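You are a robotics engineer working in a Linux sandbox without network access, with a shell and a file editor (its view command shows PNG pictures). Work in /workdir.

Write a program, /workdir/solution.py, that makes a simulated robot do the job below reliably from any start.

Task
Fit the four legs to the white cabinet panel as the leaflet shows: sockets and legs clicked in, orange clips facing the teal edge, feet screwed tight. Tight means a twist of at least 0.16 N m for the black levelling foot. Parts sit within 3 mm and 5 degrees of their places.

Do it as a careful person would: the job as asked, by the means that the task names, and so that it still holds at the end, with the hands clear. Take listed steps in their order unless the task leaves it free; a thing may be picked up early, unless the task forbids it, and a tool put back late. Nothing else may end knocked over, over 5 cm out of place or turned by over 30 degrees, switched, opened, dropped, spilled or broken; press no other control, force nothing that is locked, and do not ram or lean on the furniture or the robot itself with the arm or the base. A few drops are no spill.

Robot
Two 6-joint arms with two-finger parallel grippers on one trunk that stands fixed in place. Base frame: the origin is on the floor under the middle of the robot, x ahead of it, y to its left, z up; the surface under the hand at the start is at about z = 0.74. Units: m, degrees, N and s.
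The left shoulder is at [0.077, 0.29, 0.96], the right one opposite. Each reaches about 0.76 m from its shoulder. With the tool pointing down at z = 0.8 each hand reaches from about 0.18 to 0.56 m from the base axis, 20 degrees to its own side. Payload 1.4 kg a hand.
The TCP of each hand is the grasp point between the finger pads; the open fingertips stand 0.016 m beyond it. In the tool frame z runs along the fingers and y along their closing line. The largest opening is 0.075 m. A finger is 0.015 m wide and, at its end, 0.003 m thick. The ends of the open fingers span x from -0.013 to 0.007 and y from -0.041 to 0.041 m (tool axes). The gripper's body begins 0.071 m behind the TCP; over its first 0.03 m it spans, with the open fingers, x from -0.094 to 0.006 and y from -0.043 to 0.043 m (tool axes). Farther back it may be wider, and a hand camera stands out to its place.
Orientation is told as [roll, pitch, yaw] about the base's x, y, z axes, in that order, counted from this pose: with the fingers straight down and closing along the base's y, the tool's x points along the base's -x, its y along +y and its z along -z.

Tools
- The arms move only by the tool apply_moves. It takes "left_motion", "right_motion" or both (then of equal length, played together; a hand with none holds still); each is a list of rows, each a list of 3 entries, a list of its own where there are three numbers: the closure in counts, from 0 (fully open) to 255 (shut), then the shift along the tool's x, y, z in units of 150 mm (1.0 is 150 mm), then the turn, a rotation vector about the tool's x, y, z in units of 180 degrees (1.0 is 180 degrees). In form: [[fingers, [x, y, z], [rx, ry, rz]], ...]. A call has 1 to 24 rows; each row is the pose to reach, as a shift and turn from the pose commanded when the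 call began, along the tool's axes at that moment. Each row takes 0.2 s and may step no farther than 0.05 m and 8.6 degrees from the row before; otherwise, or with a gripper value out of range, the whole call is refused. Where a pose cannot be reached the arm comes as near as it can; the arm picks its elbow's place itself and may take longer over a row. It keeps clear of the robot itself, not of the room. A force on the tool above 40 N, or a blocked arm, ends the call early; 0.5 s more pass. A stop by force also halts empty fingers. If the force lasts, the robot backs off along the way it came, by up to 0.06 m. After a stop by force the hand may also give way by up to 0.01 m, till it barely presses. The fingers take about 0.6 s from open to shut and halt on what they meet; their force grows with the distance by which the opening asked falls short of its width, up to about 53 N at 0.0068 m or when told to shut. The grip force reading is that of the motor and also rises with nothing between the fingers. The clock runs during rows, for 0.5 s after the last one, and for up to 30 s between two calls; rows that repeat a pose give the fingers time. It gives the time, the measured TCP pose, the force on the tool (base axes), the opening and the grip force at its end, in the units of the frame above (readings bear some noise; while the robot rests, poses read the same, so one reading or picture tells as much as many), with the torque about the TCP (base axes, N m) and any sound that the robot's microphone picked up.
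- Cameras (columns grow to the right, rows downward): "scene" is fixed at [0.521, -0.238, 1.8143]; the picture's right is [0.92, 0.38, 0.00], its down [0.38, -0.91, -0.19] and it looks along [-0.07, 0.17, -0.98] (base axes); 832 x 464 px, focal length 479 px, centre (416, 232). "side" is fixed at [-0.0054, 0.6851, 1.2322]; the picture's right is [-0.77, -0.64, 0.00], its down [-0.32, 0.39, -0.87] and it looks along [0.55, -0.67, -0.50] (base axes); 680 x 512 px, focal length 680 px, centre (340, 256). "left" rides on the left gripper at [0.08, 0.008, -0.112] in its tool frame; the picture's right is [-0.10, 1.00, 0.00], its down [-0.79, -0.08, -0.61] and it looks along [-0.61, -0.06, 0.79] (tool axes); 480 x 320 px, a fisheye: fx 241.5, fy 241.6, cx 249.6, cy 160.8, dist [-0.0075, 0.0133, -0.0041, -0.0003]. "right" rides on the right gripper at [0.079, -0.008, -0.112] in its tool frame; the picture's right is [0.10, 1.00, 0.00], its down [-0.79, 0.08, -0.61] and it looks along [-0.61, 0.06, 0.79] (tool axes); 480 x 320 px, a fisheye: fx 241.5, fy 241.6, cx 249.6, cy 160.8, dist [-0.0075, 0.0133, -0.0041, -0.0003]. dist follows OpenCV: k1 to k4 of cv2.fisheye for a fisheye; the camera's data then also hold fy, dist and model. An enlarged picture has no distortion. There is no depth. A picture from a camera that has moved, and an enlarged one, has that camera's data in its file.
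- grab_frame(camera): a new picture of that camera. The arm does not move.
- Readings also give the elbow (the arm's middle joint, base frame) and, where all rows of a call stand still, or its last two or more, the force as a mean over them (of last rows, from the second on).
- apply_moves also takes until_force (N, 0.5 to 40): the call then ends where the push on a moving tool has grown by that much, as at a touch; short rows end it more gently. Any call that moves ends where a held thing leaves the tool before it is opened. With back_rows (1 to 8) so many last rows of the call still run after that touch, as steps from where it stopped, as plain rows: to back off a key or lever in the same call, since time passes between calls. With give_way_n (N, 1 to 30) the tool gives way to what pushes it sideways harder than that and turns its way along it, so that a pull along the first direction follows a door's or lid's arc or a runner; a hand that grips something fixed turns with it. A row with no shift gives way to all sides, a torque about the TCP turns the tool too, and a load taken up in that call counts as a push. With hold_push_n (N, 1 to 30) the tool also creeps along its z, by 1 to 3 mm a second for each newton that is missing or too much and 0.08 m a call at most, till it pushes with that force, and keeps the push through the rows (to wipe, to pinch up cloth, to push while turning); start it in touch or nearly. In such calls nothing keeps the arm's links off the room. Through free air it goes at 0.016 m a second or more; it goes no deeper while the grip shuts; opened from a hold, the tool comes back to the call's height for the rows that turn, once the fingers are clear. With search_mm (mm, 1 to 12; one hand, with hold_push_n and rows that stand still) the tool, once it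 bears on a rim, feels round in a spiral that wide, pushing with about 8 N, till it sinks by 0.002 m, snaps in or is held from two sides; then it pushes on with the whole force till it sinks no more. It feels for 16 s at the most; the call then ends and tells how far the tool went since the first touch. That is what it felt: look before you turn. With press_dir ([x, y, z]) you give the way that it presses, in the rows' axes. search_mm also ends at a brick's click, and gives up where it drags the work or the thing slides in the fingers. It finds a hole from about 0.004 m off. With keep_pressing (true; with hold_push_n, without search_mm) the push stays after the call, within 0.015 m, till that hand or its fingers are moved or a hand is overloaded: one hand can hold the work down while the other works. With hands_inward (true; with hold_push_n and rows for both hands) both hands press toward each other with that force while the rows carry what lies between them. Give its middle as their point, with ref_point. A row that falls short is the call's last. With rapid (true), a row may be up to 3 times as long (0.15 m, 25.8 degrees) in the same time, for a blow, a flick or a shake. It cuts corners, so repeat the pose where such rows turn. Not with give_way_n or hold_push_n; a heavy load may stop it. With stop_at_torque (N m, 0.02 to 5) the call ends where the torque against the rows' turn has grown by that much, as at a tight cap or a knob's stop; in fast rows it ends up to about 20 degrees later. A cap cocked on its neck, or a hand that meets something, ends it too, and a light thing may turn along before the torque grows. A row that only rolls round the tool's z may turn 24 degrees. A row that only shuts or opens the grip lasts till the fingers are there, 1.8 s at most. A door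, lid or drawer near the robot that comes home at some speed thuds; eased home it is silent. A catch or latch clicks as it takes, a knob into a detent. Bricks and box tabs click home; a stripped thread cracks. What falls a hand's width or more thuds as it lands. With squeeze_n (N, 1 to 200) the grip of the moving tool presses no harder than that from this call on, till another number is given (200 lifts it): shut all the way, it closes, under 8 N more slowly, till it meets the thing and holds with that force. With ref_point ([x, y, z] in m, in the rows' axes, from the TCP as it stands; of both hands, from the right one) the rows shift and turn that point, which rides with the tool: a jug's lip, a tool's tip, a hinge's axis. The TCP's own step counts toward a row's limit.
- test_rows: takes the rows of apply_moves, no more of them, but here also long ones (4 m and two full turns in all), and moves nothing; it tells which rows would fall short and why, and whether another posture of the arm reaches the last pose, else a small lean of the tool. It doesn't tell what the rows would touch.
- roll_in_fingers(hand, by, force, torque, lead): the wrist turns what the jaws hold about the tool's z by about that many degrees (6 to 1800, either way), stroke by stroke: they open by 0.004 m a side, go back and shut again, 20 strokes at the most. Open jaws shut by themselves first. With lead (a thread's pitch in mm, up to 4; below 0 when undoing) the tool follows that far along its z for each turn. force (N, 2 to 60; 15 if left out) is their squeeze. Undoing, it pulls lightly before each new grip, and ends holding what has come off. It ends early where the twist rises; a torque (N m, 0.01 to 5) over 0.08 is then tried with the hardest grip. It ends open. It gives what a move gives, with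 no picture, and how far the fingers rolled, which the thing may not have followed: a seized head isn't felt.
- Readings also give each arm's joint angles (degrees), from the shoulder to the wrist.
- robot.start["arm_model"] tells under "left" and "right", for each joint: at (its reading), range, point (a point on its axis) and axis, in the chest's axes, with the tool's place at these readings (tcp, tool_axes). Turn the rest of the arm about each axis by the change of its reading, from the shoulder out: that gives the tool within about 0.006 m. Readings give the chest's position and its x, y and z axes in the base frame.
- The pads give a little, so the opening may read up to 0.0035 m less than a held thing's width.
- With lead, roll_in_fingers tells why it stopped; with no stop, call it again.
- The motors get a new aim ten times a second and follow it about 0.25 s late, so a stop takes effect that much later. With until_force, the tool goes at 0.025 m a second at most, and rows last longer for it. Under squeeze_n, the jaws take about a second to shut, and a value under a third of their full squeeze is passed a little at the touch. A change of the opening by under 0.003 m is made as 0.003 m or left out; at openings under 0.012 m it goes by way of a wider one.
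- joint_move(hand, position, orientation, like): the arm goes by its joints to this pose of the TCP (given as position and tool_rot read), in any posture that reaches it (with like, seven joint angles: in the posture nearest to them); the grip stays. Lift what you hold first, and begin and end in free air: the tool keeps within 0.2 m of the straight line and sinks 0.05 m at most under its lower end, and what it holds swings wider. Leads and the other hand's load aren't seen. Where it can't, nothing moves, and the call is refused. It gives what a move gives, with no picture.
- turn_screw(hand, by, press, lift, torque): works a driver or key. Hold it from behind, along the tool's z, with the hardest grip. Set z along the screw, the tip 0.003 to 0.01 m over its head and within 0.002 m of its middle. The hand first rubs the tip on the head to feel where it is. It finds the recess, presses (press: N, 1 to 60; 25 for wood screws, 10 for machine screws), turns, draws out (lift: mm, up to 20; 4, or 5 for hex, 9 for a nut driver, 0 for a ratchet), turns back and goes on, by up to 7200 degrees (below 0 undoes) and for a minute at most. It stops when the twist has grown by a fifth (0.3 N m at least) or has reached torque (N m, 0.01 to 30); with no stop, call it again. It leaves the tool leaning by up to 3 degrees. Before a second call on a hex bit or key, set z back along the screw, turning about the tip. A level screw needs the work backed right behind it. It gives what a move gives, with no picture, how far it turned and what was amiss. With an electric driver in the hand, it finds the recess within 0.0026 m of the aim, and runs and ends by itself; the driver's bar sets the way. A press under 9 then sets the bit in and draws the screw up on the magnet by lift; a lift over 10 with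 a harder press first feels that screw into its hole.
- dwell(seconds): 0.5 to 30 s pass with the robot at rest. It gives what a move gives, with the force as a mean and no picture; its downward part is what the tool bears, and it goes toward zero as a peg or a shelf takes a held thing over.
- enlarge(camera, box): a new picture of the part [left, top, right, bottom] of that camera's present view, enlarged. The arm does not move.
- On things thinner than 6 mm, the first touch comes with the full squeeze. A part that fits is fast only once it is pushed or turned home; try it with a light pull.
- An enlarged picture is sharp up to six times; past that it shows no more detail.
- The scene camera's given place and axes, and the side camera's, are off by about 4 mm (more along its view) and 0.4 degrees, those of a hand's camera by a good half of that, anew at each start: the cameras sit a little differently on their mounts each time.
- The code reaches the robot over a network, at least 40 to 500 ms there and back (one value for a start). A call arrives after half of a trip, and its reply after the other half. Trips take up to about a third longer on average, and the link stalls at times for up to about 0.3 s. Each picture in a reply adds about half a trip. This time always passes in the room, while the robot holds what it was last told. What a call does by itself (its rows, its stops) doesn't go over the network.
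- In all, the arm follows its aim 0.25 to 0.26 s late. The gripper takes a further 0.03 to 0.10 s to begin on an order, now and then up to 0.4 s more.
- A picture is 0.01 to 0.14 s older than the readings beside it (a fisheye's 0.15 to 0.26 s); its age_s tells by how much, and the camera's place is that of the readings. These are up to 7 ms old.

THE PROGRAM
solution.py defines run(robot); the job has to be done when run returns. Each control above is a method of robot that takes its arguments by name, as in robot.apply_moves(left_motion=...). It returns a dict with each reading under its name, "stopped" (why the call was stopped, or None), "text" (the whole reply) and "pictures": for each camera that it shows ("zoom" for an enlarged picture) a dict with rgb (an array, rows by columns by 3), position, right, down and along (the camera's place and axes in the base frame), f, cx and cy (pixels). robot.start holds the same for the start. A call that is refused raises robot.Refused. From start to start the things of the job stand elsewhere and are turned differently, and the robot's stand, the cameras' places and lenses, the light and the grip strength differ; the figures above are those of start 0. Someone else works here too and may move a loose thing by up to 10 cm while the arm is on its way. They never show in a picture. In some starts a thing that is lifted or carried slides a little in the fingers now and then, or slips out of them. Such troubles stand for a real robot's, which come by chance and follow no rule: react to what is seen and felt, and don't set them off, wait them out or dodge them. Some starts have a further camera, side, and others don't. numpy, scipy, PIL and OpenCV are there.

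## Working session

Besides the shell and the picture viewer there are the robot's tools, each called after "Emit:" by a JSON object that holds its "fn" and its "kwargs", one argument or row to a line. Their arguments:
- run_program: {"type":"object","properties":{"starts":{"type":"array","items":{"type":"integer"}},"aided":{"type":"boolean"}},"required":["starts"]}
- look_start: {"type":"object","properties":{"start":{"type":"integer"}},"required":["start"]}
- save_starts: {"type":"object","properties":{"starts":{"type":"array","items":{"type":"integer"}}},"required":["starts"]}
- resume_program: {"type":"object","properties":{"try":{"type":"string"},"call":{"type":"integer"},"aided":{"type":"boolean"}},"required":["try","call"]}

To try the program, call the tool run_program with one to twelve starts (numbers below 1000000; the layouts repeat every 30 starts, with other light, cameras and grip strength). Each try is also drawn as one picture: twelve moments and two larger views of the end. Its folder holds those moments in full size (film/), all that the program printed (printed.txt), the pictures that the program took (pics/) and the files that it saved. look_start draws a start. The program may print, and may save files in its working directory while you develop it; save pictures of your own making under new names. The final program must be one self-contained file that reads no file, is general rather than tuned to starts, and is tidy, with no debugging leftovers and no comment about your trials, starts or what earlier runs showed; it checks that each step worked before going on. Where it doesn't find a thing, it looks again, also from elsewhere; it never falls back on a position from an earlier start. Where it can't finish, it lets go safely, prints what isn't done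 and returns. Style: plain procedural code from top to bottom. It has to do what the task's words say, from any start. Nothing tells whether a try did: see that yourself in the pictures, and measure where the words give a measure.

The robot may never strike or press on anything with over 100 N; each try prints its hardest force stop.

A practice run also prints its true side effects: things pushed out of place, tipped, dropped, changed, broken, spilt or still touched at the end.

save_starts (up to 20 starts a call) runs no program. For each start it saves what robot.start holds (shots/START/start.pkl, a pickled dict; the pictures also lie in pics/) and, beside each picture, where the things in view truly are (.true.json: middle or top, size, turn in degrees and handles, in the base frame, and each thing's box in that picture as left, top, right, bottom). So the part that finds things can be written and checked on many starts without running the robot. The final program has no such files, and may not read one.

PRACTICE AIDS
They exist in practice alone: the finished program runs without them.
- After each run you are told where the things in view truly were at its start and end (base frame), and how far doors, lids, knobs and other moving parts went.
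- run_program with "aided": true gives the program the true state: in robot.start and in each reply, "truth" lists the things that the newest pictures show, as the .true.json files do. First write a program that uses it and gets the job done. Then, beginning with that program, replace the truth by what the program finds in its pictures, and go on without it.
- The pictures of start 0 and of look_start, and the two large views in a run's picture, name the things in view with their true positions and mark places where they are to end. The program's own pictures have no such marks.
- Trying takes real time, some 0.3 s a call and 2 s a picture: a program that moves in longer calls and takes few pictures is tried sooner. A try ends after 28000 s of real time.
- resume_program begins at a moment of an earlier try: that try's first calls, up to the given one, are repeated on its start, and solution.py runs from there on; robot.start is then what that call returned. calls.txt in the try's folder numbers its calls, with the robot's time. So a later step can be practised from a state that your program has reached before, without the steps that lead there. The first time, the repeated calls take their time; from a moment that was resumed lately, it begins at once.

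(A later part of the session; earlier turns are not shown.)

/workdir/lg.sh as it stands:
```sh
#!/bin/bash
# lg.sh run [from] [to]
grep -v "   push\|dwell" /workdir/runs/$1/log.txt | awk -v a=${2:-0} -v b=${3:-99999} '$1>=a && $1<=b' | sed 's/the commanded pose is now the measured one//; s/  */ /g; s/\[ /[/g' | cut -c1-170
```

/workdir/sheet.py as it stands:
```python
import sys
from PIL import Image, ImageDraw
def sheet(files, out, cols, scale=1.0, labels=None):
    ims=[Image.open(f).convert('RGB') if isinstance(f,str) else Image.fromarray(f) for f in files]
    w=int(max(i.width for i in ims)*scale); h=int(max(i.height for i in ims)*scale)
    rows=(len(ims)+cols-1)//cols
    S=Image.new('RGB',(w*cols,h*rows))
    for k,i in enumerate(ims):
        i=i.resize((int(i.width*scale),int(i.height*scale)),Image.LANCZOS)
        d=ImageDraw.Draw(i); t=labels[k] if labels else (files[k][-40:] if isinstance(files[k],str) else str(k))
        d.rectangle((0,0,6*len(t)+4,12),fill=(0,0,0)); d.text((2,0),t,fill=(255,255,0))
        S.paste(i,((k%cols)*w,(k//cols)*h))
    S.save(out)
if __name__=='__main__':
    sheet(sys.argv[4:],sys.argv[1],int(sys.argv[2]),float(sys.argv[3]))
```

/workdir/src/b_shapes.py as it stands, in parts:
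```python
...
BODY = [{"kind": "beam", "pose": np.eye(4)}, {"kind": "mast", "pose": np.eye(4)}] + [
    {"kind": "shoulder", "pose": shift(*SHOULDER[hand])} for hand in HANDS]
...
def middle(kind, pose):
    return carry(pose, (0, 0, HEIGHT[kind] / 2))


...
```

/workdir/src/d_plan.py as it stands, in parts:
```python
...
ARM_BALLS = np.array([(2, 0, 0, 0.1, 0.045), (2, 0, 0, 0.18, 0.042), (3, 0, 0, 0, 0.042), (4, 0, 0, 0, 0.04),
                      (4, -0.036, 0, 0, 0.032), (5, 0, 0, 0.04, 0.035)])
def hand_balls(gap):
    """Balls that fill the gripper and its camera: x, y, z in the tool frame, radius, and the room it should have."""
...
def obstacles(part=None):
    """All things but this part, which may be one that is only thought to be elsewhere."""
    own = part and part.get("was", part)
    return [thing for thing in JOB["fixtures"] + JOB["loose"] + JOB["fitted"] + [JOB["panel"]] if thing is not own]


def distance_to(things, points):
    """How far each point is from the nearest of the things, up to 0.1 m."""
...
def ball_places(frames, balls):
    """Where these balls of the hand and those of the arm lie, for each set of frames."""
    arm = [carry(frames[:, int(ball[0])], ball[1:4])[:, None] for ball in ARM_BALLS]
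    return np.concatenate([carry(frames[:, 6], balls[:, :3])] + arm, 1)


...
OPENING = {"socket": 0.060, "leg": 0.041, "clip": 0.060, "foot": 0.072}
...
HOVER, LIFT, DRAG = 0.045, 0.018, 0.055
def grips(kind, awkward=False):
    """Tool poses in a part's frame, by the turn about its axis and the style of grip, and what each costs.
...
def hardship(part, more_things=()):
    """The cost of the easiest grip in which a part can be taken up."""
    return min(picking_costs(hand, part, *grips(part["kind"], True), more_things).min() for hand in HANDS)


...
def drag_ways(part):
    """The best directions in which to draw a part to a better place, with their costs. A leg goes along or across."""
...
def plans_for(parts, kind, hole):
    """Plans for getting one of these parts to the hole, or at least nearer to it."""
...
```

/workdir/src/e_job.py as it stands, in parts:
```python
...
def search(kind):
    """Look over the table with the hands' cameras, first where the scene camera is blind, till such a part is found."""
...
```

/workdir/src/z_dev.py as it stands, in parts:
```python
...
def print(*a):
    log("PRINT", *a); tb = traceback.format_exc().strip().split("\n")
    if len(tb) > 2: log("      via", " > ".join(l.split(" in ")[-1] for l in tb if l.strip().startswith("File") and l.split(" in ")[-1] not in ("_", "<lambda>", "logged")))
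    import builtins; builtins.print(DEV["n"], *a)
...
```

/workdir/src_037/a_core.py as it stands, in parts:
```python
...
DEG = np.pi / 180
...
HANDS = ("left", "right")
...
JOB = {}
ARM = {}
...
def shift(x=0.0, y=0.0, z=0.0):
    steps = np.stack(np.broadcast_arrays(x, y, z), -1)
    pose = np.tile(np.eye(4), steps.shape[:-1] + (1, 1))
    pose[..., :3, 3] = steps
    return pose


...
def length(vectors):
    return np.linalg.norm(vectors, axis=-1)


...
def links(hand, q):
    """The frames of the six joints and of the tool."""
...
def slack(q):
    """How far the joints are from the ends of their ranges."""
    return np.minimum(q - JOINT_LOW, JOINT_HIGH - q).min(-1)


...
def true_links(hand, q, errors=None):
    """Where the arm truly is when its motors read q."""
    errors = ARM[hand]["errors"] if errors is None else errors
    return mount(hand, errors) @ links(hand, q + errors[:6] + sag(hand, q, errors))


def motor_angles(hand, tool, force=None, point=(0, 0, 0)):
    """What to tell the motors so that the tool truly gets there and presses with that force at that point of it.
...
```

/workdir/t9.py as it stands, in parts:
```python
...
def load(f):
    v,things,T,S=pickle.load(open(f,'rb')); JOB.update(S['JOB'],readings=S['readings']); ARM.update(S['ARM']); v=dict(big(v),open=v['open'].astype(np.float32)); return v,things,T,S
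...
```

View /workdir/v/a.png

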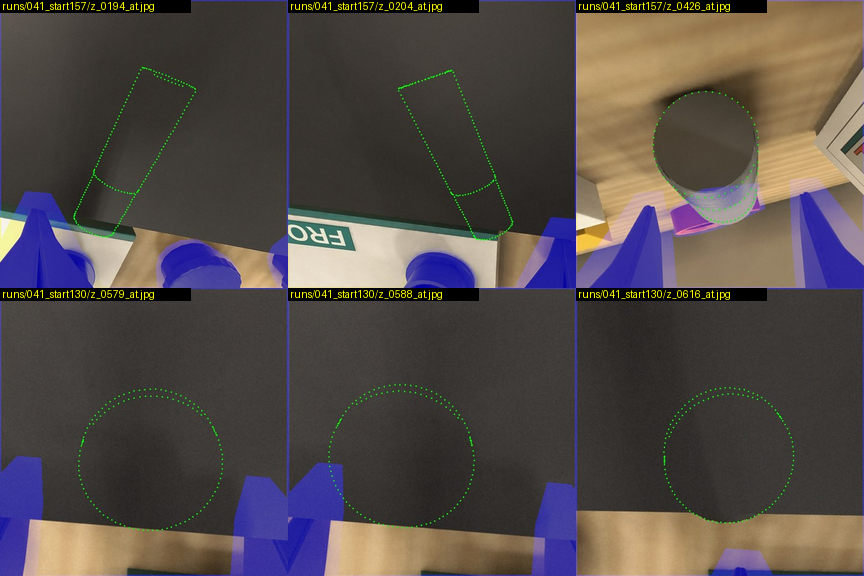

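```bash
cd /workdir && python - <<'E'
from PIL import Image
im=Image.open('runs/041_start157/z_0191_survey.jpg'); print(im.size)
w,h=im.size
im.crop((int(w*0.1),int(h*0.0),int(w*0.7),h)).resize((int(w*0.6*0.8),int(h*0.8))).save('v/a.png')
E
cat t38.py | head -50; cat t9.py; cat offl.py
```

```text
(1833, 1022)
from offl import *
np.set_printoptions(precision=3)
for bare in (0,1):
  for f in ('s_0201','s_0226'):
    T,S=pickle.load(open(f'runs/037_start98/{f}.pkl','rb')); JOB.update(S['JOB'],readings=S['readings']); ARM.update(S['ARM'])
    if bare: JOB['fitted']=[]
    part=min(JOB['loose'],key=lambda p:length(middle(p['kind'],p['pose'])-(0.73,0.03,0.756)))
    print('bare',bare,f,middle('leg',part['pose']),part['pose'][:3,2])
    for turn in range(4):
        print('   ways',[(round(c,1),w[:2].round(1)) for c,w in drag_ways(part)],'hardship',hardship(part))
        plans=plans_for([part],'leg',0)
        if not plans: print('   none'); break
        p=min(plans,key=lambda p:p['cost'])
        print('  ',p['hand'],f"{p['cost']:.1f}",middle('leg',part['pose'])[:2],f"drag {p['way'][:2]} tilt {np.arccos(-p['tool'][2,2])/DEG:.0f}" if 'way' in p else f"stage {p['spot']['pose'][:2,3]}" if 'spot' in p else '',flush=True)
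        if 'way' not in p: break
        part['pose']=shift(*DRAG*p['way'])@part['pose']
print([(t['kind'],t['pose'][:3,3],round(heading(t['pose'])/DEG)) for t in JOB['fixtures']], [(p['kind'],middle(p['kind'],p['pose'])[:2]) for p in JOB['loose'] if p['pose'][0,3]>0.6])
exec(open('/workdir/offl.py').read())
np.set_printoptions(precision=1)
def load(f):
    v,things,T,S=pickle.load(open(f,'rb')); JOB.update(S['JOB'],readings=S['readings']); ARM.update(S['ARM']); v=dict(big(v),open=v['open'].astype(np.float32)); return v,things,T,S
if __name__=='__main__':
  for f,hole,H in (('025_start0/z_0069',0,(530,75)),('025_start0/z_0111',0,(530,75)),('025_start0/z_0230',0,(530,75)),('025_start0/z_0268',1,(530,-135)),('020_start0/z_0145',2,(380,75)),('020_start0/z_0246',3,(380,-135))):
    v,things,T,S=load(f'runs/{f}_hole.pkl'); hand=[h for h in HANDS if ARM[h]['held']][0]
    part=held_part(hand); hide(v,[]); r=fit(v,'socket',part['pose'],(0.01,0.01,0.01,0.2,0.2,0.2),(0.003,0.002,0.001,0.001))
    t,_=true_of(T,part); true=np.array(t['centre'])*1000-(*H,758); c=middle('socket',r['pose']); ray=unit(c-v['pose'][:3,3])
    hide(v,[part]+JOB['loose']+JOB['fitted']); p=fit(v,'panel',things[-1]['pose'],(0.02,0.02,0.02,0.1,0.1,0.1),(0.003,0.002,0.001,0.001))
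    h0=carry(things[-1]['pose'],HOLES[hole]); h1=carry(p['pose'],HOLES[hole])
    print(f,'ray',ray,'same pic vs hand pic',(c-middle('socket',part['pose']))*1000,'rel err',(c-h0)*1000-true,'free panel',(h1-h0)*1000, vector_of(p['pose']@inverse(JOB['panel']['pose']))[3:]/DEG)
import pickle,glob,sys,time
from sheet import sheet
for f in sorted(glob.glob('/workdir/src/[a-y]_*.py')): exec(open(f).read())
np.set_printoptions(precision=4,suppress=True,linewidth=150)
def big(v): return dict({k:x for k,x in v.items() if k not in('grey','panel','clip','open')},rgb=v['rgb'].astype(np.float32))
def draw(view,things,im=None,col=(0,255,0),sc=1):
    im=np.ascontiguousarray(view['rgb'].astype(np.uint8)) if im is None else im
    for t in things:
        if t['kind'] in HEIGHT or t['kind']=='panel':
            for p in visible_edges(view,t['kind'],t['pose'],0.003)[1]*sc: cv2.circle(im,(int(p[0]),int(p[1])),0,col,-1)
            if t['kind']=='leg': p=project(view,carry(t['pose'],(0,0,0.085)))*sc; cv2.circle(im,(int(p[0]),int(p[1])),3,(255,0,0),-1)
        elif t['kind'] in BOXES:
            cv2.polylines(im,[(project(view,carry(t['pose'],top_corners(t['kind'])))*sc).astype(np.int32)],True,(0,255,255),1)
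    return im
KIND={'socket':'black leg socket','leg':'grey cabinet leg','clip':'orange plinth clip','foot':'black levelling foot'}
def mosaic(D):
    whole=big(D['whole']); zoom=D['tiles'][0]['f']/whole['f']
    view = {"rgb": cv2.resize(whole["rgb"], None, fx=zoom, fy=zoom), "pose": whole["pose"], "f": whole["f"] * zoom, "centre": whole["centre"] * zoom, "hidden": []}
    for t in D['tiles']: paste(view,big(t))
    return view
def true_of(T,part):
    c=middle(part['kind'],part['pose']) if part['kind']!='clip' else carry(part['pose'],(0.009,0,0.008))
    t=min([t for t in T if t['name'] in KIND.values()],key=lambda t:length(np.array(t['centre'])-c))
    return t,c-t['centre']
```

View /workdir/v/a.png

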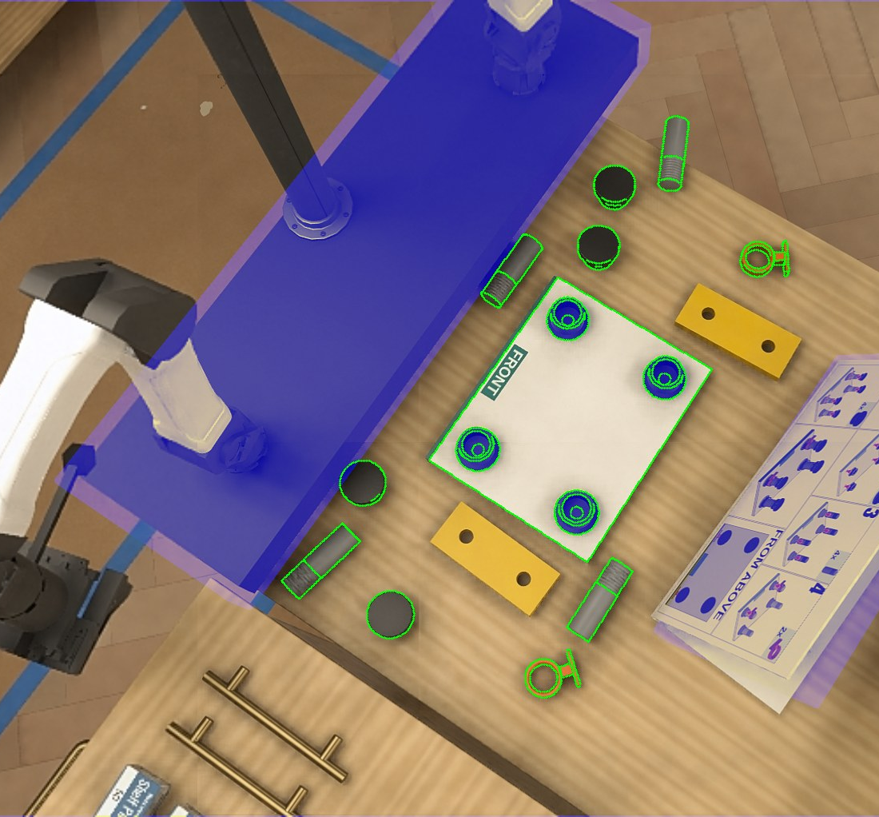

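```bash
cd /workdir && cat > t39.py <<'E'
from offl import *
np.set_printoptions(precision=3)
T,S=pickle.load(open(sys.argv[1],'rb')); JOB.update(S['JOB'],readings=S['readings']); ARM.update(S['ARM'])
part=min(JOB['loose'],key=lambda p:length(middle(p['kind'],p['pose'])[:2]-eval(sys.argv[2]))); kind=part['kind']
print(kind,middle(kind,part['pose']),part['pose'][:3,2],[t['pose'][:3,3] for t in JOB['fixtures'] if t['kind']=='beam'])
for turn in range(6):
    print('   ways',[(round(c,1),w[:2].round(1)) for c,w in drag_ways(part)],'hardship',hardship(part))
    plans=plans_for([part],kind,0)
    if not plans: print('   none'); break
    p=min(plans,key=lambda p:p['cost'])
    print('  ',p['hand'],f"{p['cost']:.1f}",middle(kind,part['pose'])[:2],f"drag {p['way'][:2]} z {p['tool'][:3,2]}" if 'way' in p else f"stage {p['spot']['pose'][:2,3]}" if 'spot' in p else '',flush=True)
    if 'way' not in p: break
    part['pose']=shift(*DRAG*p['way'])@part['pose']
E
python t39.py runs/041_start157/s_0191.pkl '(0.18,0.1)'
```

```text
leg [0.182 0.099 0.755] [ 0.003 -1.     0.007] [array([ 0.005,  0.002, -0.   ])]
   ways [(np.float64(7.6), array([1., 0.])), (np.int64(12), array([ 0., -1.])), (np.int64(12), array([-0.,  1.]))] hardship inf
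   right 23.9 [0.182 0.099] drag [-0.003  1.   ] z [ 0.005 -0.005 -1.   ]
   ways [(np.int64(12), array([ 0., -1.])), (np.int64(12), array([-0.,  1.])), (np.float64(17.0), array([1., 0.]))] hardship inf
   right 22.6 [0.182 0.154] drag [-0.003  1.   ] z [ 0. -0. -1.]
   ways [(np.int64(12), array([ 0., -1.])), (np.float64(12.0), array([-0.,  1.])), (np.float64(12.8), array([1., 0.]))] hardship inf
   none
```

```bash
cd /workdir && cat > t40.py <<'E'
from offl import *
np.set_printoptions(precision=3)
T,S=pickle.load(open(sys.argv[1],'rb')); JOB.update(S['JOB'],readings=S['readings']); ARM.update(S['ARM'])
part=min(JOB['loose'],key=lambda p:length(middle(p['kind'],p['pose'])[:2]-eval(sys.argv[2]))); kind=part['kind']
tools,costs=grips(kind,True)
for dy in (0,-0.055,-0.11):
  P=shift(0,dy)@part['pose']
  W=(P@tools)[np.isfinite(costs)]; W=W[W[:,2,2]<-0.4]
  for hand in HANDS:
    q=motor_angles(hand,W); ok=slack(q)>0; q=q[ok]; w=W[ok]
    balls=hand_balls(OPENING[kind]); wanted=np.append(balls[:, 4], [0.012] * len(ARM_BALLS)); rad=np.append(balls[:, 3], ARM_BALLS[:, 4])
    pts=ball_places(true_links(hand,q),balls); R={}
    for t in obstacles(part):
        r=((distance_to([t],pts)-rad)-(0.4*wanted-0.0008)).min(1); R[t['kind']]=np.minimum(R.get(t['kind'],1),r)
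    R['guard']=((distance_to(BODY,ball_places(links(hand,q),balls))-0.005-rad)-(0.4*wanted-0.0008)).min(1)
    tot=np.min(list(R.values()),0)
    for i in np.argsort(-tot)[:2]:
        print(dy,hand,len(q),'z',w[i,:3,2],'x',w[i,:3,0],'q',(q[i]/DEG).round(),{k:round(float(v[i])*1000,1) for k,v in R.items() if v[i]<0.006},'true-motor',(true_links(hand,q[i])[6,:3,3]-links(hand,q[i])[6,:3,3])*1000)
E
python t40.py runs/041_start157/s_0191.pkl '(0.18,0.1)'
```

```text
0 left 1110 z [-0.707 -0.007 -0.707] x [-0.003  1.    -0.007] q [-50.  52.  95.  65.  34.  51.] {'table': -2.1, 'socket': -3.3, 'panel': 1.3, 'guard': 0.6} true-motor [9.049 8.42  0.364]
0 left 1110 z [-0.611 -0.506 -0.609] x [-0.356  0.862 -0.36 ] q [-38.  39. 122.  34.  52.  47.] {'table': -3.7, 'foot': 4.7, 'socket': -4.3, 'panel': -1.7, 'guard': -1.2} true-motor [ 8.231  7.902 -0.161]
0 right 760 z [-0.684  0.252 -0.685] x [-0.18  -0.968 -0.176] q [ 55.  57.  81.  58. -46. -30.] {'table': -5.3, 'socket': -3.7, 'panel': -0.7, 'guard': -4.6} true-motor [10.128  8.123 -8.833]
0 right 760 z [-0.684  0.252 -0.685] x [-0.18  -0.968 -0.176] q [ 55.  57.  80.  58. -46. -31.] {'table': -2.9, 'socket': -3.8, 'panel': 0.4, 'guard': -5.3} true-motor [10.099  8.131 -8.804]
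-0.055 left 945 z [-0.707 -0.007 -0.707] x [-0.003  1.    -0.007] q [-55.  59.  80.  70.  36.  46.] {'table': -2.1, 'panel': 1.3, 'guard': 0.5} true-motor [ 9.122  9.003 -0.559]
-0.055 left 945 z [-0.707 -0.007 -0.707] x [-0.003  1.    -0.007] q [-52.  55.  90.  66.  35.  49.] {'table': -2.4, 'panel': 1.3, 'guard': 0.5} true-motor [9.073 8.644 0.047]
-0.055 right 856 z [-0.614  0.494 -0.616] x [-0.351 -0.87  -0.347] q [ 49.  45. 106.  31. -53. -24.] {'table': -3.9, 'socket': -2.9, 'panel': -1.6, 'guard': -4.4} true-motor [10.502  8.408 -7.977]
-0.055 right 856 z [-0.614  0.494 -0.616] x [-0.351 -0.87  -0.347] q [ 46.  43. 112.  33. -53. -30.] {'table': -3.6, 'panel': -1.3, 'guard': -4.5} true-motor [10.955  8.502 -7.765]
-0.11 left 820 z [-0.707 -0.007 -0.707] x [-0.003  1.    -0.007] q [-56.  62.  74.  72.  37.  44.] {'table': -2.4, 'panel': 1.3, 'guard': 0.4} true-motor [ 9.165  9.19  -0.936]
-0.11 left 820 z [-0.707 -0.007 -0.707] x [-0.003  1.    -0.007] q [-53.  57.  85.  68.  36.  47.] {'table': -2.6, 'panel': 1.3, 'guard': 0.3} true-motor [ 9.103  8.858 -0.292]
-0.11 right 915 z [-0.614  0.494 -0.616] x [-0.351 -0.87  -0.347] q [ 47.  44. 110.  32. -53. -27.] {'table': -4.1, 'socket': 1.4, 'panel': -1.8, 'guard': -4.1} true-motor [10.765  8.469 -7.849]
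-0.11 right 915 z [-0.614  0.494 -0.616] x [-0.351 -0.87  -0.347] q [ 43.  41. 115.  34. -52. -34.] {'table': -3.9, 'panel': -1.6, 'guard': -4.3} true-motor [11.234  8.529 -7.681]
```

```bash
cd /workdir && cat runs/*/log.txt | grep "   !" | sed 's/^[0-9]* *! *//; s/[0-9.]\+/N/g' | sort | uniq -c | sort -rn | cut -c1-330 | head -30; ls *.py | tr '\n' ' '; grep -l test_rows *.py runs/*/*.py 2>/dev/null | head
```

```text
    220 ['heard: snap']
     82 stopped in row N (right hand): the torque grew by the amount asked; the commanded pose is now the measured one 
     77 stopped in row N (left hand): the torque grew by the amount asked; the commanded pose is now the measured one 
     55 ['N times; it has an f, cx and cy of its own: ']
     13 ["right hand out of reach, approached as far as the arm can: row N (row N: the arm would meet the robot's body; short by N m and N degrees)"]
      9 ['taken: ']
      8 stopped in row N (left hand): the arm was blocked; the commanded pose is now the measured one 
      5 stopped in row N (right hand): the held thing left the tool; the commanded pose is now the measured one 
      5 stopped in row N (left hand): the arm was blocked (hand on something outside); the commanded pose is now the measured one ['heard: snap']
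      4 stopped in row N (right hand): the arm was blocked (hand on something outside); the commanded pose is now the measured one 
      4 stopped in row N (left hand): the force on the tool passed its limit at N N (the readings are from after the stop); the commanded pose is now the measured one 
      3 stopped in row N (left hand): the held thing left the tool; the commanded pose is now the measured one 
      2 stopped in row N (right hand): the arm was blocked; the commanded pose is now the measured one ['heard: snap']
      2 stopped in row N (right hand): the arm was blocked; the commanded pose is now the measured one 
      2 ["right hand out of reach, approached as far as the arm can: row N (row N: the arm can't take that pose from this posture; short by N m and N degrees)"]
      2 ["left hand out of reach, approached as far as the arm can: row N (row N: the arm would meet the robot's body; short by N m and N degrees)"]
      1 stopped in row N (right hand): the arm was blocked (hand on something outside); the commanded pose is now the measured one ['heard: snap']
      1 stopped in row N (left hand): the arm was blocked (hand on something outside); the commanded pose is now the measured one 
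dev_base.py e1.py e2.py e3.py e4.py e5.py e6.py e7.py ed.py errmodel.py exp.py exp1.py exp2.py kin_test.py lagan.py lib0.py mk_layouts.py mk_layouts2.py offl.py plansim.py pnp0.py probe.py rs.py rs2.py sc1.py sheet.py solution.py t1.py t10.py t11.py t12.py t13.py t14.py t15.py t16.py t17.py t18.py t19.py t2.py t20.py t21.py t22.py t23.py t24.py t25.py t26.py t27.py t28.py t3.py t30.py t31.py t32.py t33.py t34.py t35.py t36.py t37.py t38.py t39.py t4.py t40.py t5.py t6.py t7.py t8.py t9.py truth.py probe.py
runs/003_start0/solution.py
runs/017_start30/solution.py
runs/035_start0/solution.py
```

```bash
cd /workdir && cat probe.py | tail -40; tail -40 runs/035_start0/solution.py | head -60; head -c 3000 runs/035_start0/log.txt; ls runs/035_start0
```

```text
import pickle
def run(robot):
    begin(robot)
    rng=np.random.default_rng(1); out=[]
    body=[{"kind":k,"pose":shift(*p)} for k,p in [("beam",0*UP),("mast",0*UP)]+[("shoulder",SHOULDER[h]) for h in HANDS]]
    while len(out)<700:
        hand=HANDS[rng.integers(2)]; s=1 if hand=='left' else -1
        end=shift(rng.uniform(0.12,0.28),s*rng.uniform(-0.1,0.5),rng.uniform(0.75,0.93))@pointing(rng.uniform(-np.pi,np.pi),rng.uniform(0,60)*DEG)@spin('z',rng.uniform(-np.pi,np.pi))
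        way=unit(np.array([1,0,0])+rng.normal(0,0.3,3)+(0,0,0.2))
        tools=shift(*(np.linspace(0.11,0,19)[:,None]*way).T)@end
        q=joints(hand,tools)
        if slack(q).min()<2*DEG: continue
        fr=links(hand,q); balls=hand_balls(0.075)
        pts=np.concatenate([carry(fr[:,6],balls[:,:3])]+[carry(fr[:,int(b[0])],b[1:4])[:,None] for b in ARM_BALLS],1)
        room=(distance_to(body,pts)-np.append(balls[:,3],ARM_BALLS[:,4])).min(1)
        if room[0]<0.055 or room[-1]>-0.005: continue
        lead=links(hand,np.linspace(PARK[hand],q[0],6)[1:-1]-np.array([0,0.2,0,0,0,0]))[:,6]
        moves=vector_of(inverse(links(hand,ARM[hand]['aim'])[6])@np.concatenate([lead,tools]))
        gap=[0,60,120,255][rng.integers(4)]
        rows=[[gap,(m[:3]/0.15).tolist(),(m[3:]/np.pi).tolist()] for m in moves]
        try: r=robot.test_rows(**{hand+'_motion':rows})
        except robot.Refused as e: r={'text':'REFUSED '+str(e)}
        out.append((hand,gap,q,room,r['text']))
    pickle.dump(out,open('probe.pkl','wb'))
    for o in out[:3]: print(o[0],o[3].round(3),o[4][:500])

def run(robot):
    begin(robot)
    if not persist(calibrate_arms):
        print("Nothing is done: the work could not be seen well enough.")
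        return
    todo = fitting_order()
    while todo and persist(fit_part, *todo[0]):
        todo.pop(0)
    undone = [f"the {kind} at hole {hole}" for kind, hole in todo]
    if not todo and not persist(check_clips):
        undone.append("the way that the clips face")
    persist(leave)
    print("Not done: " + ", ".join(undone) if undone else "All done.")

import pickle
def run(robot):
    begin(robot)
    rng=np.random.default_rng(1); out=[]
    body=[{"kind":k,"pose":shift(*p)} for k,p in [("beam",0*UP),("mast",0*UP)]+[("shoulder",SHOULDER[h]) for h in HANDS]]
    while len(out)<700:
        hand=HANDS[rng.integers(2)]; s=1 if hand=='left' else -1
        end=shift(rng.uniform(0.12,0.28),s*rng.uniform(-0.1,0.5),rng.uniform(0.75,0.93))@pointing(rng.uniform(-np.pi,np.pi),rng.uniform(0,60)*DEG)@spin('z',rng.uniform(-np.pi,np.pi))
        way=unit(np.array([1,0,0])+rng.normal(0,0.3,3)+(0,0,0.2))
        tools=shift(*(np.linspace(0.11,0,19)[:,None]*way).T)@end
        q=joints(hand,tools)
        if slack(q).min()<2*DEG: continue
        fr=links(hand,q); balls=hand_balls(0.075)
        pts=np.concatenate([carry(fr[:,6],balls[:,:3])]+[carry(fr[:,int(b[0])],b[1:4])[:,None] for b in ARM_BALLS],1)
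        room=(distance_to(body,pts)-np.append(balls[:,3],ARM_BALLS[:,4])).min(1)
        if room[0]<0.055 or room[-1]>-0.005: continue
        lead=links(hand,np.linspace(PARK[hand],q[0],6)[1:-1]-np.array([0,0.2,0,0,0,0]))[:,6]
        moves=vector_of(inverse(links(hand,ARM[hand]['aim'])[6])@np.concatenate([lead,tools]))
        gap=[0,60,120,255][rng.integers(4)]
        rows=[[gap,(m[:3]/0.15).tolist(),(m[3:]/np.pi).tolist()] for m in moves]
        try: r=robot.test_rows(**{hand+'_motion':rows})
        except robot.Refused as e: r={'text':'REFUSED '+str(e)}
        out.append((hand,gap,q,room,r['text']))
    pickle.dump(out,open('probe.pkl','wb'))
    for o in out[:3]: print(o[0],o[3].round(3),o[4][:500])
calls.txt
film
film.png
pics
printed.txt
probe.pkl
solution.pyhead: cannot open 'runs/035_start0/log.txt' for reading: No such file or directory
```

```bash
cd /workdir && cat > t41.py <<'E'
from offl import *
import re
P=pickle.load(open('runs/035_start0/probe.pkl','rb'))
print(P[0][4][:600])
res=[]
for hand,gap,q,room,text in P:
    m=re.search(r'row (\d+)[^;]*would meet the robot',text)
    if not m: continue
    k=int(m.group(1))-5
    if k<1: continue
    g=0.075*(1-gap/255)
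    out=[]
    for gg in (g,0.075):
        balls=hand_balls(gg); rad=np.append(balls[:,3],ARM_BALLS[:,4])
        d=distance_to(BODY,ball_places(links(hand,q),balls))-rad
        out+= [d[k-1].min(),d[k].min(),d[k].argmin()]
    res.append([gap]+out)
res=np.array(res); print(len(res),len(balls))
for gap in (0,60,120,255):
    r=res[res[:,0]==gap]
    print(gap,len(r),'own gap: first refused',np.percentile(r[:,2],[5,25,50,75,95])*1000,'last ok',np.percentile(r[:,1],[5,25,50,75,95])*1000)
    print('     full gap: first refused',np.percentile(r[:,5],[5,25,50,75,95])*1000,'last ok',np.percentile(r[:,4],[5,25,50,75,95])*1000)
for lo,hi,n in ((0,54,'finger'),(54,66,'body'),(66,72,'b2'),(72,75,'b3'),(75,83,'cam'),(83,99,'arm')):
    r=res[(res[:,6]>=lo)&(res[:,6]<hi)]
    if len(r): print(n,len(r),np.percentile(r[:,5],[5,50,95,100])*1000,np.percentile(r[:,4],[0,5,50,95])*1000)
E
python t41.py
```

```text
right hand would fall short: row 5, 6, 7, 8, 9, 10, 11, 12, 13, 14, 15, 16, 17, 18, 19, 20, 21, 22, 23 (row 5: joint 6 at its end (1 is at the shoulder); short by 0.057 m and 123.0 degrees; another posture of the arm reaches the last pose)
463 83
0 121 own gap: first refused [-18.3666 -10.0795  -6.312   -2.2336   2.2009] last ok [-14.3423  -5.5237  -1.2091   2.6758   7.6515]
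     full gap: first refused [-18.3666 -10.0795  -6.312   -2.2336   2.2009] last ok [-14.3423  -5.5237  -1.2091   2.6758   7.6515]
60 103 own gap: first refused [-16.2825  -4.9577  -1.4441   3.4443   8.1775] last ok [-11.6961   0.1889   3.9324   8.4077  13.6158]
     full gap: first refused [-16.2825  -9.595   -6.0324  -2.675    0.5255] last ok [-11.7084  -4.9195  -0.5025   2.8464   5.7467]
120 134 own gap: first refused [-19.6827  -6.6533   3.0777   8.9865  14.3351] last ok [-16.2795  -0.8862   8.441   14.551   19.7177]
     full gap: first refused [-19.409  -10.7984  -6.682   -4.0489   3.5079] last ok [-16.2795  -5.9603  -1.6819   1.3969   8.8063]
255 105 own gap: first refused [-14.5572  -0.8528  11.3488  17.6134  26.1369] last ok [-11.0823   4.0847  16.9455  23.5713  31.7025]
     full gap: first refused [-16.9817  -9.158   -6.4353  -2.6755   0.7409] last ok [-13.791   -4.5451  -1.3184   2.6485   6.4816]
finger 349 [-13.2367  -5.6755   2.6455  11.0424] [-14.4828  -8.8127  -0.4266   8.0469]
body 4 [-14.4329  -4.9893  -1.3344  -0.764 ] [-11.897  -10.1455   0.5237   4.3161]
b2 8 [-21.645   -8.4417   1.7223   4.6522] [-18.3507 -16.0383  -3.6922   4.6944]
b3 2 [-13.226  -11.6171 -10.0082  -9.8294] [-7.6422 -7.5074 -6.2944 -5.0813]
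cam 96 [-23.1878 -11.2935  -1.4232   3.5466] [-31.0979 -19.4873  -6.5897   3.768 ]
arm 4 [-23.2267 -17.7022  -8.0143  -6.7367] [-17.9777 -17.8491 -13.3131  -2.0361]
```

```bash
cd /workdir && ./lg.sh 041_start111 285 352; echo; ./lg.sh 041_start128 1205 1300 | grep -v stroke
```

```text
291 at_hole share 1.00 found 66 moved [-0.2 -1.4 0.4] [0.3 0. -0.2] | leg 0.89 150 top [-1.1 0.6 1.8] tilt 0.2
296 ! ['heard: snap']
296 pressed [-0.9 1.2 -2.5] tilt 0
306 survey ccffffl panel [423.4 -40.1] -90.5 off [3.4 -17.1 0. ]
306 STEP ('leg', 2) t 581
306 PRINT Setback: no leg can be reached.
306 via persist > fit_part
311 survey ccffffl panel [423.4 -40.1] -90.5 off [3.4 -17.1 0. ]
311 STEP ('leg', 2) t 603
311 PRINT Setback: no leg can be reached.
311 via persist > fit_part
316 survey ccffffl panel [423.4 -40.1] -90.5 off [3.4 -17.1 0. ]
316 STEP ('leg', 2) t 624
316 PRINT Setback: no leg can be reached.
316 via persist > fit_part
321 survey ccffffl panel [423.4 -40.1] -90.5 off [3.4 -17.1 0. ]
321 STEP ('leg', 2) t 645
321 plan right 18.0 [204.7 -399.7 755.4] tilt 89 stage [455.4 -44.6]
324 look_at share 0.86 found 156 moved [0.5 0.1 -0. ] 1deg err[-1.2 -2.5 -0.6] tilt 90/90
327 shut 0.0301 tilt 38
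331 in_hand share 0.87 found 80 moved [-2.5 0.4 -0.3] [-0. 0.9 -0.3] err[0.2 1.5 -0.3] tilt 90/91
337 plan right 1.2 [420. -80. 774.] tilt 90 
339 look_at share 0.51 found 144 moved [-2.2 -2.6 0.8] 1deg err[-0.6 -1.5 0.8] tilt 89/90
339 PRINT Setback: the leg is not where it was.
339 via persist > fit_part > pick > look_at
346 survey ccffffl panel [423.4 -40.1] -90.5 off [3.4 -17.1 0. ]
346 STEP ('leg', 2) t 694
346 plan right 4.3 [417.7 -80.9 773.5] tilt 91 
348 look_at share 0.72 found 135 moved [-1.6 -1.2 1.3] 3deg err[-2.2 -1. 0.8] tilt 89/90

1207 turned 1075
1216 survey panel [546.9 -79.5] 176.6 off [-1.1 0.7 0. ]
1216 STEP () t 2537
1220 at_clip panel 1.00 23 clip 0.00 1 askew -1.0 [-0. -0. 28.] err[-0.6 -1.1 -0. ] tilt 0/0 head 8.6
1226 at_clip panel 1.00 80 clip 0.91 115 askew -10.3 [-1.5 -0.1 26. ] err[1.7 0.7 -2.1] tilt 1/0 head -0.6
1229 at_clip panel 1.00 101 clip 0.71 128 askew 68.7 [0.4 -0.1 27.8] err[3.4 -10.9 2.4] tilt 1/0 head 78.2
1229 PRINT Setback: the left arm does not reach there.
1229 via persist > check_clips > face_edge > turn_clip > steer > nudge
1238 survey panel [546.9 -79.5] 176.6 off [-1.1 0.7 0. ]
1238 STEP () t 2566
1241 at_clip panel 1.00 40 clip 0.98 92 askew -10.2 [0.3 -0.2 28.2] err[-1.2 0.5 0.1] tilt 1/0 head -0.6
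1246 at_clip panel 1.00 110 clip 1.00 43 askew -10.7 [-0.6 0.1 27.9] err[1.4 -1.2 2.2] tilt 0/0 head -1.1
1250 shut 0.0415 tilt 71
1256 at_clip panel 1.00 92 clip 0.95 105 askew -3.8 [-1.6 0.6 26.2] err[0.1 -0.7 -2.3] tilt 1/0 head -0.0
1259 at_clip panel 1.00 86 clip 0.77 65 askew 125.4 [0.3 0.2 27.6] err[14.1 -8.8 1.8] tilt 1/0 head 129.3
1259 PRINT Setback: the left arm does not reach there.
1259 via persist > check_clips > face_edge > turn_clip > steer > nudge
1268 survey panel [546.9 -79.5] 176.6 off [-1.1 0.7 0. ]
1268 STEP () t 2615
1270 at_clip panel 0.99 71 clip 0.93 105 askew -3.7 [-1.2 -0.1 27.3] err[1.5 -0.5 -1. ] tilt 1/0 head -0.2
1274 at_clip panel 0.99 79 clip 1.00 35 askew -2.5 [-0.6 -0.3 28.4] err[1.9 -0.8 2.2] tilt 0/0 head 1.1
1279 shut 0.0425 tilt 67
1287 at_clip panel 1.00 47 clip 1.00 46 askew -2.2 [-0.3 0.1 26.2] err[-0.8 0.9 -1.9] tilt 1/0 head -0.6
1289 at_clip panel 1.00 46 clip 0.88 100 askew -1.8 [-0.4 -0.1 27.3] err[0.5 1. -0.4] tilt 1/0 head -0.2
1291 at_clip panel 1.00 43 clip 0.95 97 askew -0.9 [-0.9 -0.1 27.4] err[-0.1 0.2 -0.7] tilt 1/0 head -0.2
1300 survey panel [546.9 -79.6] 176.6 off [-1.1 0.6 0. ]
1300 STEP () t 2663
1300 PRINT All done.
1300 END t 2663
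```

```bash
cd /workdir && ./lg.sh 041_start131 165 235; echo; ./lg.sh 041_start131 395 520; echo;  ./lg.sh 041_start131 590 760
```

```text
166 look_at share 0.99 found 108 moved [-1.7 -1.3 1.1] 2deg err[-0.2 -1.7 2.2] tilt 1/0
171 shut 0.0425 tilt 16
174 in_hand share 1.00 found 71 moved [0.6 -2.1 0.7] [-0.6 0.4 0.2] err[0.4 -1.2 2.4] tilt 1/1
176 in_hand share 0.95 found 71 moved [1.3 1.3 -0.6] [-0.3 0.1 0.1] err[0.5 0.1 1.1] tilt 1/1
177 at_hole share 1.00 found 85 moved [-0.6 1.1 -0.3] [-0. -0.2 0.1]
181 enters True [-1. -1.4 -4.7] tilt 16
184 ! ['heard: snap']
184 pressed [-0.8 -1.8 0.9] tilt 16
184 sinks True [-0.8 -1.8 0.9]
196 survey ccffffllll panel [451. -39.4] -179.8 off [-3. -9.4 0. ]
196 STEP ('leg', 0) t 326
196 plan left 0.9 [462.6 275.5 755.3] tilt 91 
199 look_at share 0.87 found 152 moved [1. 1.1 1.4] 1deg err[-0.4 1. 0.7] tilt 89/90
204 shut 0.0313 tilt 37
207 in_hand share 0.91 found 40 moved [3.3 -1. 7.6] [-0.1 9.2 -0.1] err[0.4 0.7 -7.5] tilt 80/90
210 in_hand share 0.87 found 41 moved [0.6 0.2 -0.1] [0.5 0. 0.5] err[2.2 4.1 -4.1] tilt 1/11
211 at_hole share 1.00 found 14 moved [-1.7 -0.2 -0.1] [0. 0. -0.2] | socket 0.38 48 top [-0.1 0.9 -0.1] tilt 0.6
211 PRINT Setback: the socket does not stand in its place.
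211 via persist > fit_part > insert > look_at_hole > see_fitted
213 in_hand share 0.74 found 41 moved [-0.2 -0. 0.2] [0.2 -0.1 0.2] err[-1.2 -1.4 -6.9] tilt 89/99
227 survey ccffffllll panel [451. -39.4] -179.8 off [-3. -9.4 0. ]
227 STEP ('leg', 0) t 379
227 plan left 0.9 [402.4 -37.1 773.2] tilt 92 
230 look_at share 0.78 found 91 moved [-1.5 4.1 1.7] 2deg err[-2.2 4.4 0.9] tilt 90/90
233 shut 0.0308 tilt 45

395 enters False [1.8 0.3 3.9] tilt 45
402 enters False [0. -2.3 3.3] tilt 45
409 enters False [1.6 -0.6 4.5] tilt 45
416 enters False [0.9 -0.4 3.1] tilt 45
419 in_hand share 0.85 found 38 moved [0.2 0. 0.2] [0.1 -0.1 0.1] err[6.6 -6.2 3.7] tilt 1/16
420 at_hole share 1.00 found 18 moved [0.9 -0.2 0.1] [0. -0. -0.1] | socket 0.08 41 top [0.1 0.1 -0. ] tilt 0.3
427 enters False [0.9 -1.4 3.6] tilt 46
434 enters False [1.4 -0.1 3.5] tilt 46
441 enters False [0.6 -2.9 3.5] tilt 46
448 enters False [1.8 -0.2 3.9] tilt 46
455 enters False [0.7 -0.9 3.7] tilt 46
462 enters False [0.7 -2.9 4.1] tilt 46
469 enters False [2.5 -0.4 3.9] tilt 46
476 enters False [1.2 -2.1 3.5] tilt 46
483 enters False [1.2 -1.2 4.6] tilt 46
490 enters False [2.4 -0.4 3.3] tilt 46
497 enters False [-0.3 -3.8 4.1] tilt 46
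498 PRINT Setback: the leg does not go in.
498 via persist > fit_part > insert
501 in_hand share 0.89 found 38 moved [-1.3 -0.4 -0.1] [-1.4 -0.3 -1.4] err[-3. 1.7 -8.9] tilt 90/106
518 survey ccfffflll panel [451.1 -39.4] -179.8 off [-2.9 -9.4 0. ]
518 STEP ('leg', 1) t 947
518 plan right 0.8 [421.9 -38. 773.3] tilt 90 
520 look_at share 0.70 found 141 moved [-0.2 -1.7 0.8] 1deg err[-1.3 -1.3 0.1] tilt 89/90

597 survey ccffffl panel [451. -39.5] -179.9 off [-3. -9.5 0. ]
597 STEP ('leg', 3) t 1078
597 plan right 6.1 [243.2 -324. 755.5] tilt 90 stage [455.4 -55.4]
600 look_at share 0.94 found 140 moved [-1.2 0.7 0.1] 2deg err[-1. -0.8 -0.5] tilt 89/90
605 shut 0.0313 tilt 7
609 in_hand share 0.98 found 91 moved [-0.4 -0.3 -0.5] [-0. -0.7 1.5] err[-1.4 1.1 -1.2] tilt 90/91
613 plan right 1.1 [420. -20. 774.] tilt 90 
615 look_at share 0.65 found 142 moved [-3.7 -3. -0.2] 2deg err[-1.7 -0.5 -0.2] tilt 88/90
620 shut 0.0306 tilt 13
623 in_hand share 0.98 found 66 moved [-2.3 -1. 1.6] [-0.3 -1.1 -1.3] err[-0.5 -0.8 -0.8] tilt 90/90
625 in_hand share 0.78 found 64 moved [-0.4 0.9 0. ] [0. -0.9 0.2] err[-1.6 1.2 -1.4] tilt 1/1
626 at_hole share 0.00 found 1 moved [0. 0. 0.] [0. 0. 0.] | socket 1.00 2 top [0.4 0.3 -0.1] tilt 0.3
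629 enters True [-2.4 1.1 -9.5] tilt 77
630 sinks True [-0.8 1. 4. ]
637 at_hole share 1.00 found 78 moved [-0. -0.2 0.1] [-0.1 -0.1 0.1] | leg 0.92 145 top [0.1 2.4 4.2] tilt 2.4
641 ! ['heard: snap']
641 pressed [-2. -1.9 -0.7] tilt 0
652 survey ccffff panel [451. -39.5] -179.9 off [-3. -9.5 0. ]
652 STEP ('clip', 2) t 1168
652 plan left 1.0 [583.4 303.9 747.8] tilt 0 
655 look_at share 0.96 found 140 moved [1. 1. -0.5] 1deg err[-0.3 1.7 -0.7] tilt 1/0 head -0.2
661 shut 0.043 tilt 38
664 in_hand share 0.99 found 63 moved [-0.9 -0.8 -0.4] [0.3 0.6 0.3] err[-0.6 0.4 0.4] tilt 0/0 head 0.4
666 in_hand share 0.98 found 63 moved [0.3 0.1 -0.4] [0.1 0. 0.1] err[-0.8 -1.2 0.8] tilt 0/0 head -0.0
667 at_hole share 1.00 found 78 moved [-0.6 -0.3 -0.1] [0. 0. 0.1] | leg 0.76 130 top [0.7 0. 0.7] tilt 0.2
670 enters True [-0.4 0.1 -8.7] tilt 38
674 sinks True [0. -0.1 0.2]
680 at_clip panel 1.00 144 clip 0.99 106 askew 0.2 [-0.8 0.1 27. ] err[0.5 -1.1 -1. ] tilt 1/0 head 0.3
689 survey cffff panel [451. -39.5] -179.9 off [-3. -9.5 0. ]
689 STEP ('clip', 3) t 1226
689 plan right 2.1 [601.7 -320.2 747.8] tilt 2 
692 look_at share 0.88 found 156 moved [0.5 1.9 -0.1] 2deg err[1.5 1.6 -0.5] tilt 1/0 head 0.5
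695 shut 0.0418 tilt 32
699 in_hand share 0.89 found 75 moved [0.6 -2.7 -0.7] [2.5 1.9 4.1] err[0.6 -1.6 1. ] tilt 1/1 head 0.6
699 PRINT Setback: the clip does not go in.
699 via persist > fit_part > insert
701 in_hand share 0.89 found 74 moved [-0.1 -0.1 -0. ] [0.2 0.1 -0.6] err[-0.5 -0.7 0. ] tilt 0/0 head 0.6
715 survey cffff panel [451. -39.5] -179.9 off [-3. -9.5 0. ]
715 STEP ('clip', 3) t 1270
715 plan right 2.4 [420.5 -16. 765.8] tilt 2 
717 look_at share 0.79 found 157 moved [1.9 -1.8 -0.5] 2deg err[0.9 -1.9 -0.9] tilt 1/0 head 0.1
722 shut 0.0418 tilt 31
725 in_hand share 0.91 found 78 moved [-2.6 -3.2 1.6] [1.3 -1.2 3.8] err[2.8 -1.7 -0.5] tilt 2/1 head 1.3
725 PRINT Setback: the clip does not go in.
725 via persist > fit_part > insert
727 in_hand share 0.95 found 78 moved [1.2 0.7 -1.4] [0.9 1.1 -0.4] err[2.4 -1.8 -0.4] tilt 2/3 head 0.8
740 survey cffff panel [451. -39.5] -179.9 off [-3. -9.5 0. ]
740 STEP ('clip', 3) t 1313
740 plan right 2.0 [420. -17.6 765.7] tilt 2 
743 look_at share 0.77 found 159 moved [2.1 -1.4 -0.5] 3deg err[1.6 -1.2 -1.1] tilt 1/0 head 0.6
746 shut 0.0418 tilt 31
749 in_hand share 0.95 found 78 moved [-1.8 -2.2 0.2] [1. -0.5 2.7] err[0.8 -0.4 0.2] tilt 1/0 head 0.9
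752 in_hand share 1.00 found 82 moved [1.6 1.8 -0.9] [0.5 0.3 -0.3] err[-2. 0.5 -1. ] tilt 1/2 head 0.3
753 at_hole share 1.00 found 66 moved [-1. -0.8 0.3] [-0.2 -0. -0.2] | leg 0.70 125 top [-0.3 0.2 -0.1] tilt 0.3
757 enters True [-0.7 0. -5.7] tilt 30
```

```bash
cd /workdir && ./lg.sh 041_start131 325 396 | grep -v "enters False"; python sheet.py v/a.png 4 0.6 runs/041_start131/z_0207_hand.jpg runs/041_start131/z_0210_hand.jpg runs/041_start131/z_0211_hole.jpg runs/041_start131/z_0419_hand.jpg runs/041_start131/z_0420_hole.jpg runs/041_start111/z_0339_at.jpg runs/041_start128/z_1229_clip.jpg runs/041_start128/z_1259_clip.jpg
```

```text
359 in_hand share 0.82 found 38 moved [-0.7 0. -0.3] [0.1 -0. 0.1] err[4.8 -6.3 3.8] tilt 1/16
360 at_hole share 1.00 found 19 moved [0.3 -0.8 0. ] [0. -0. -0.2] | socket 0.13 43 top [0.3 0. 0. ] tilt 0.2
```

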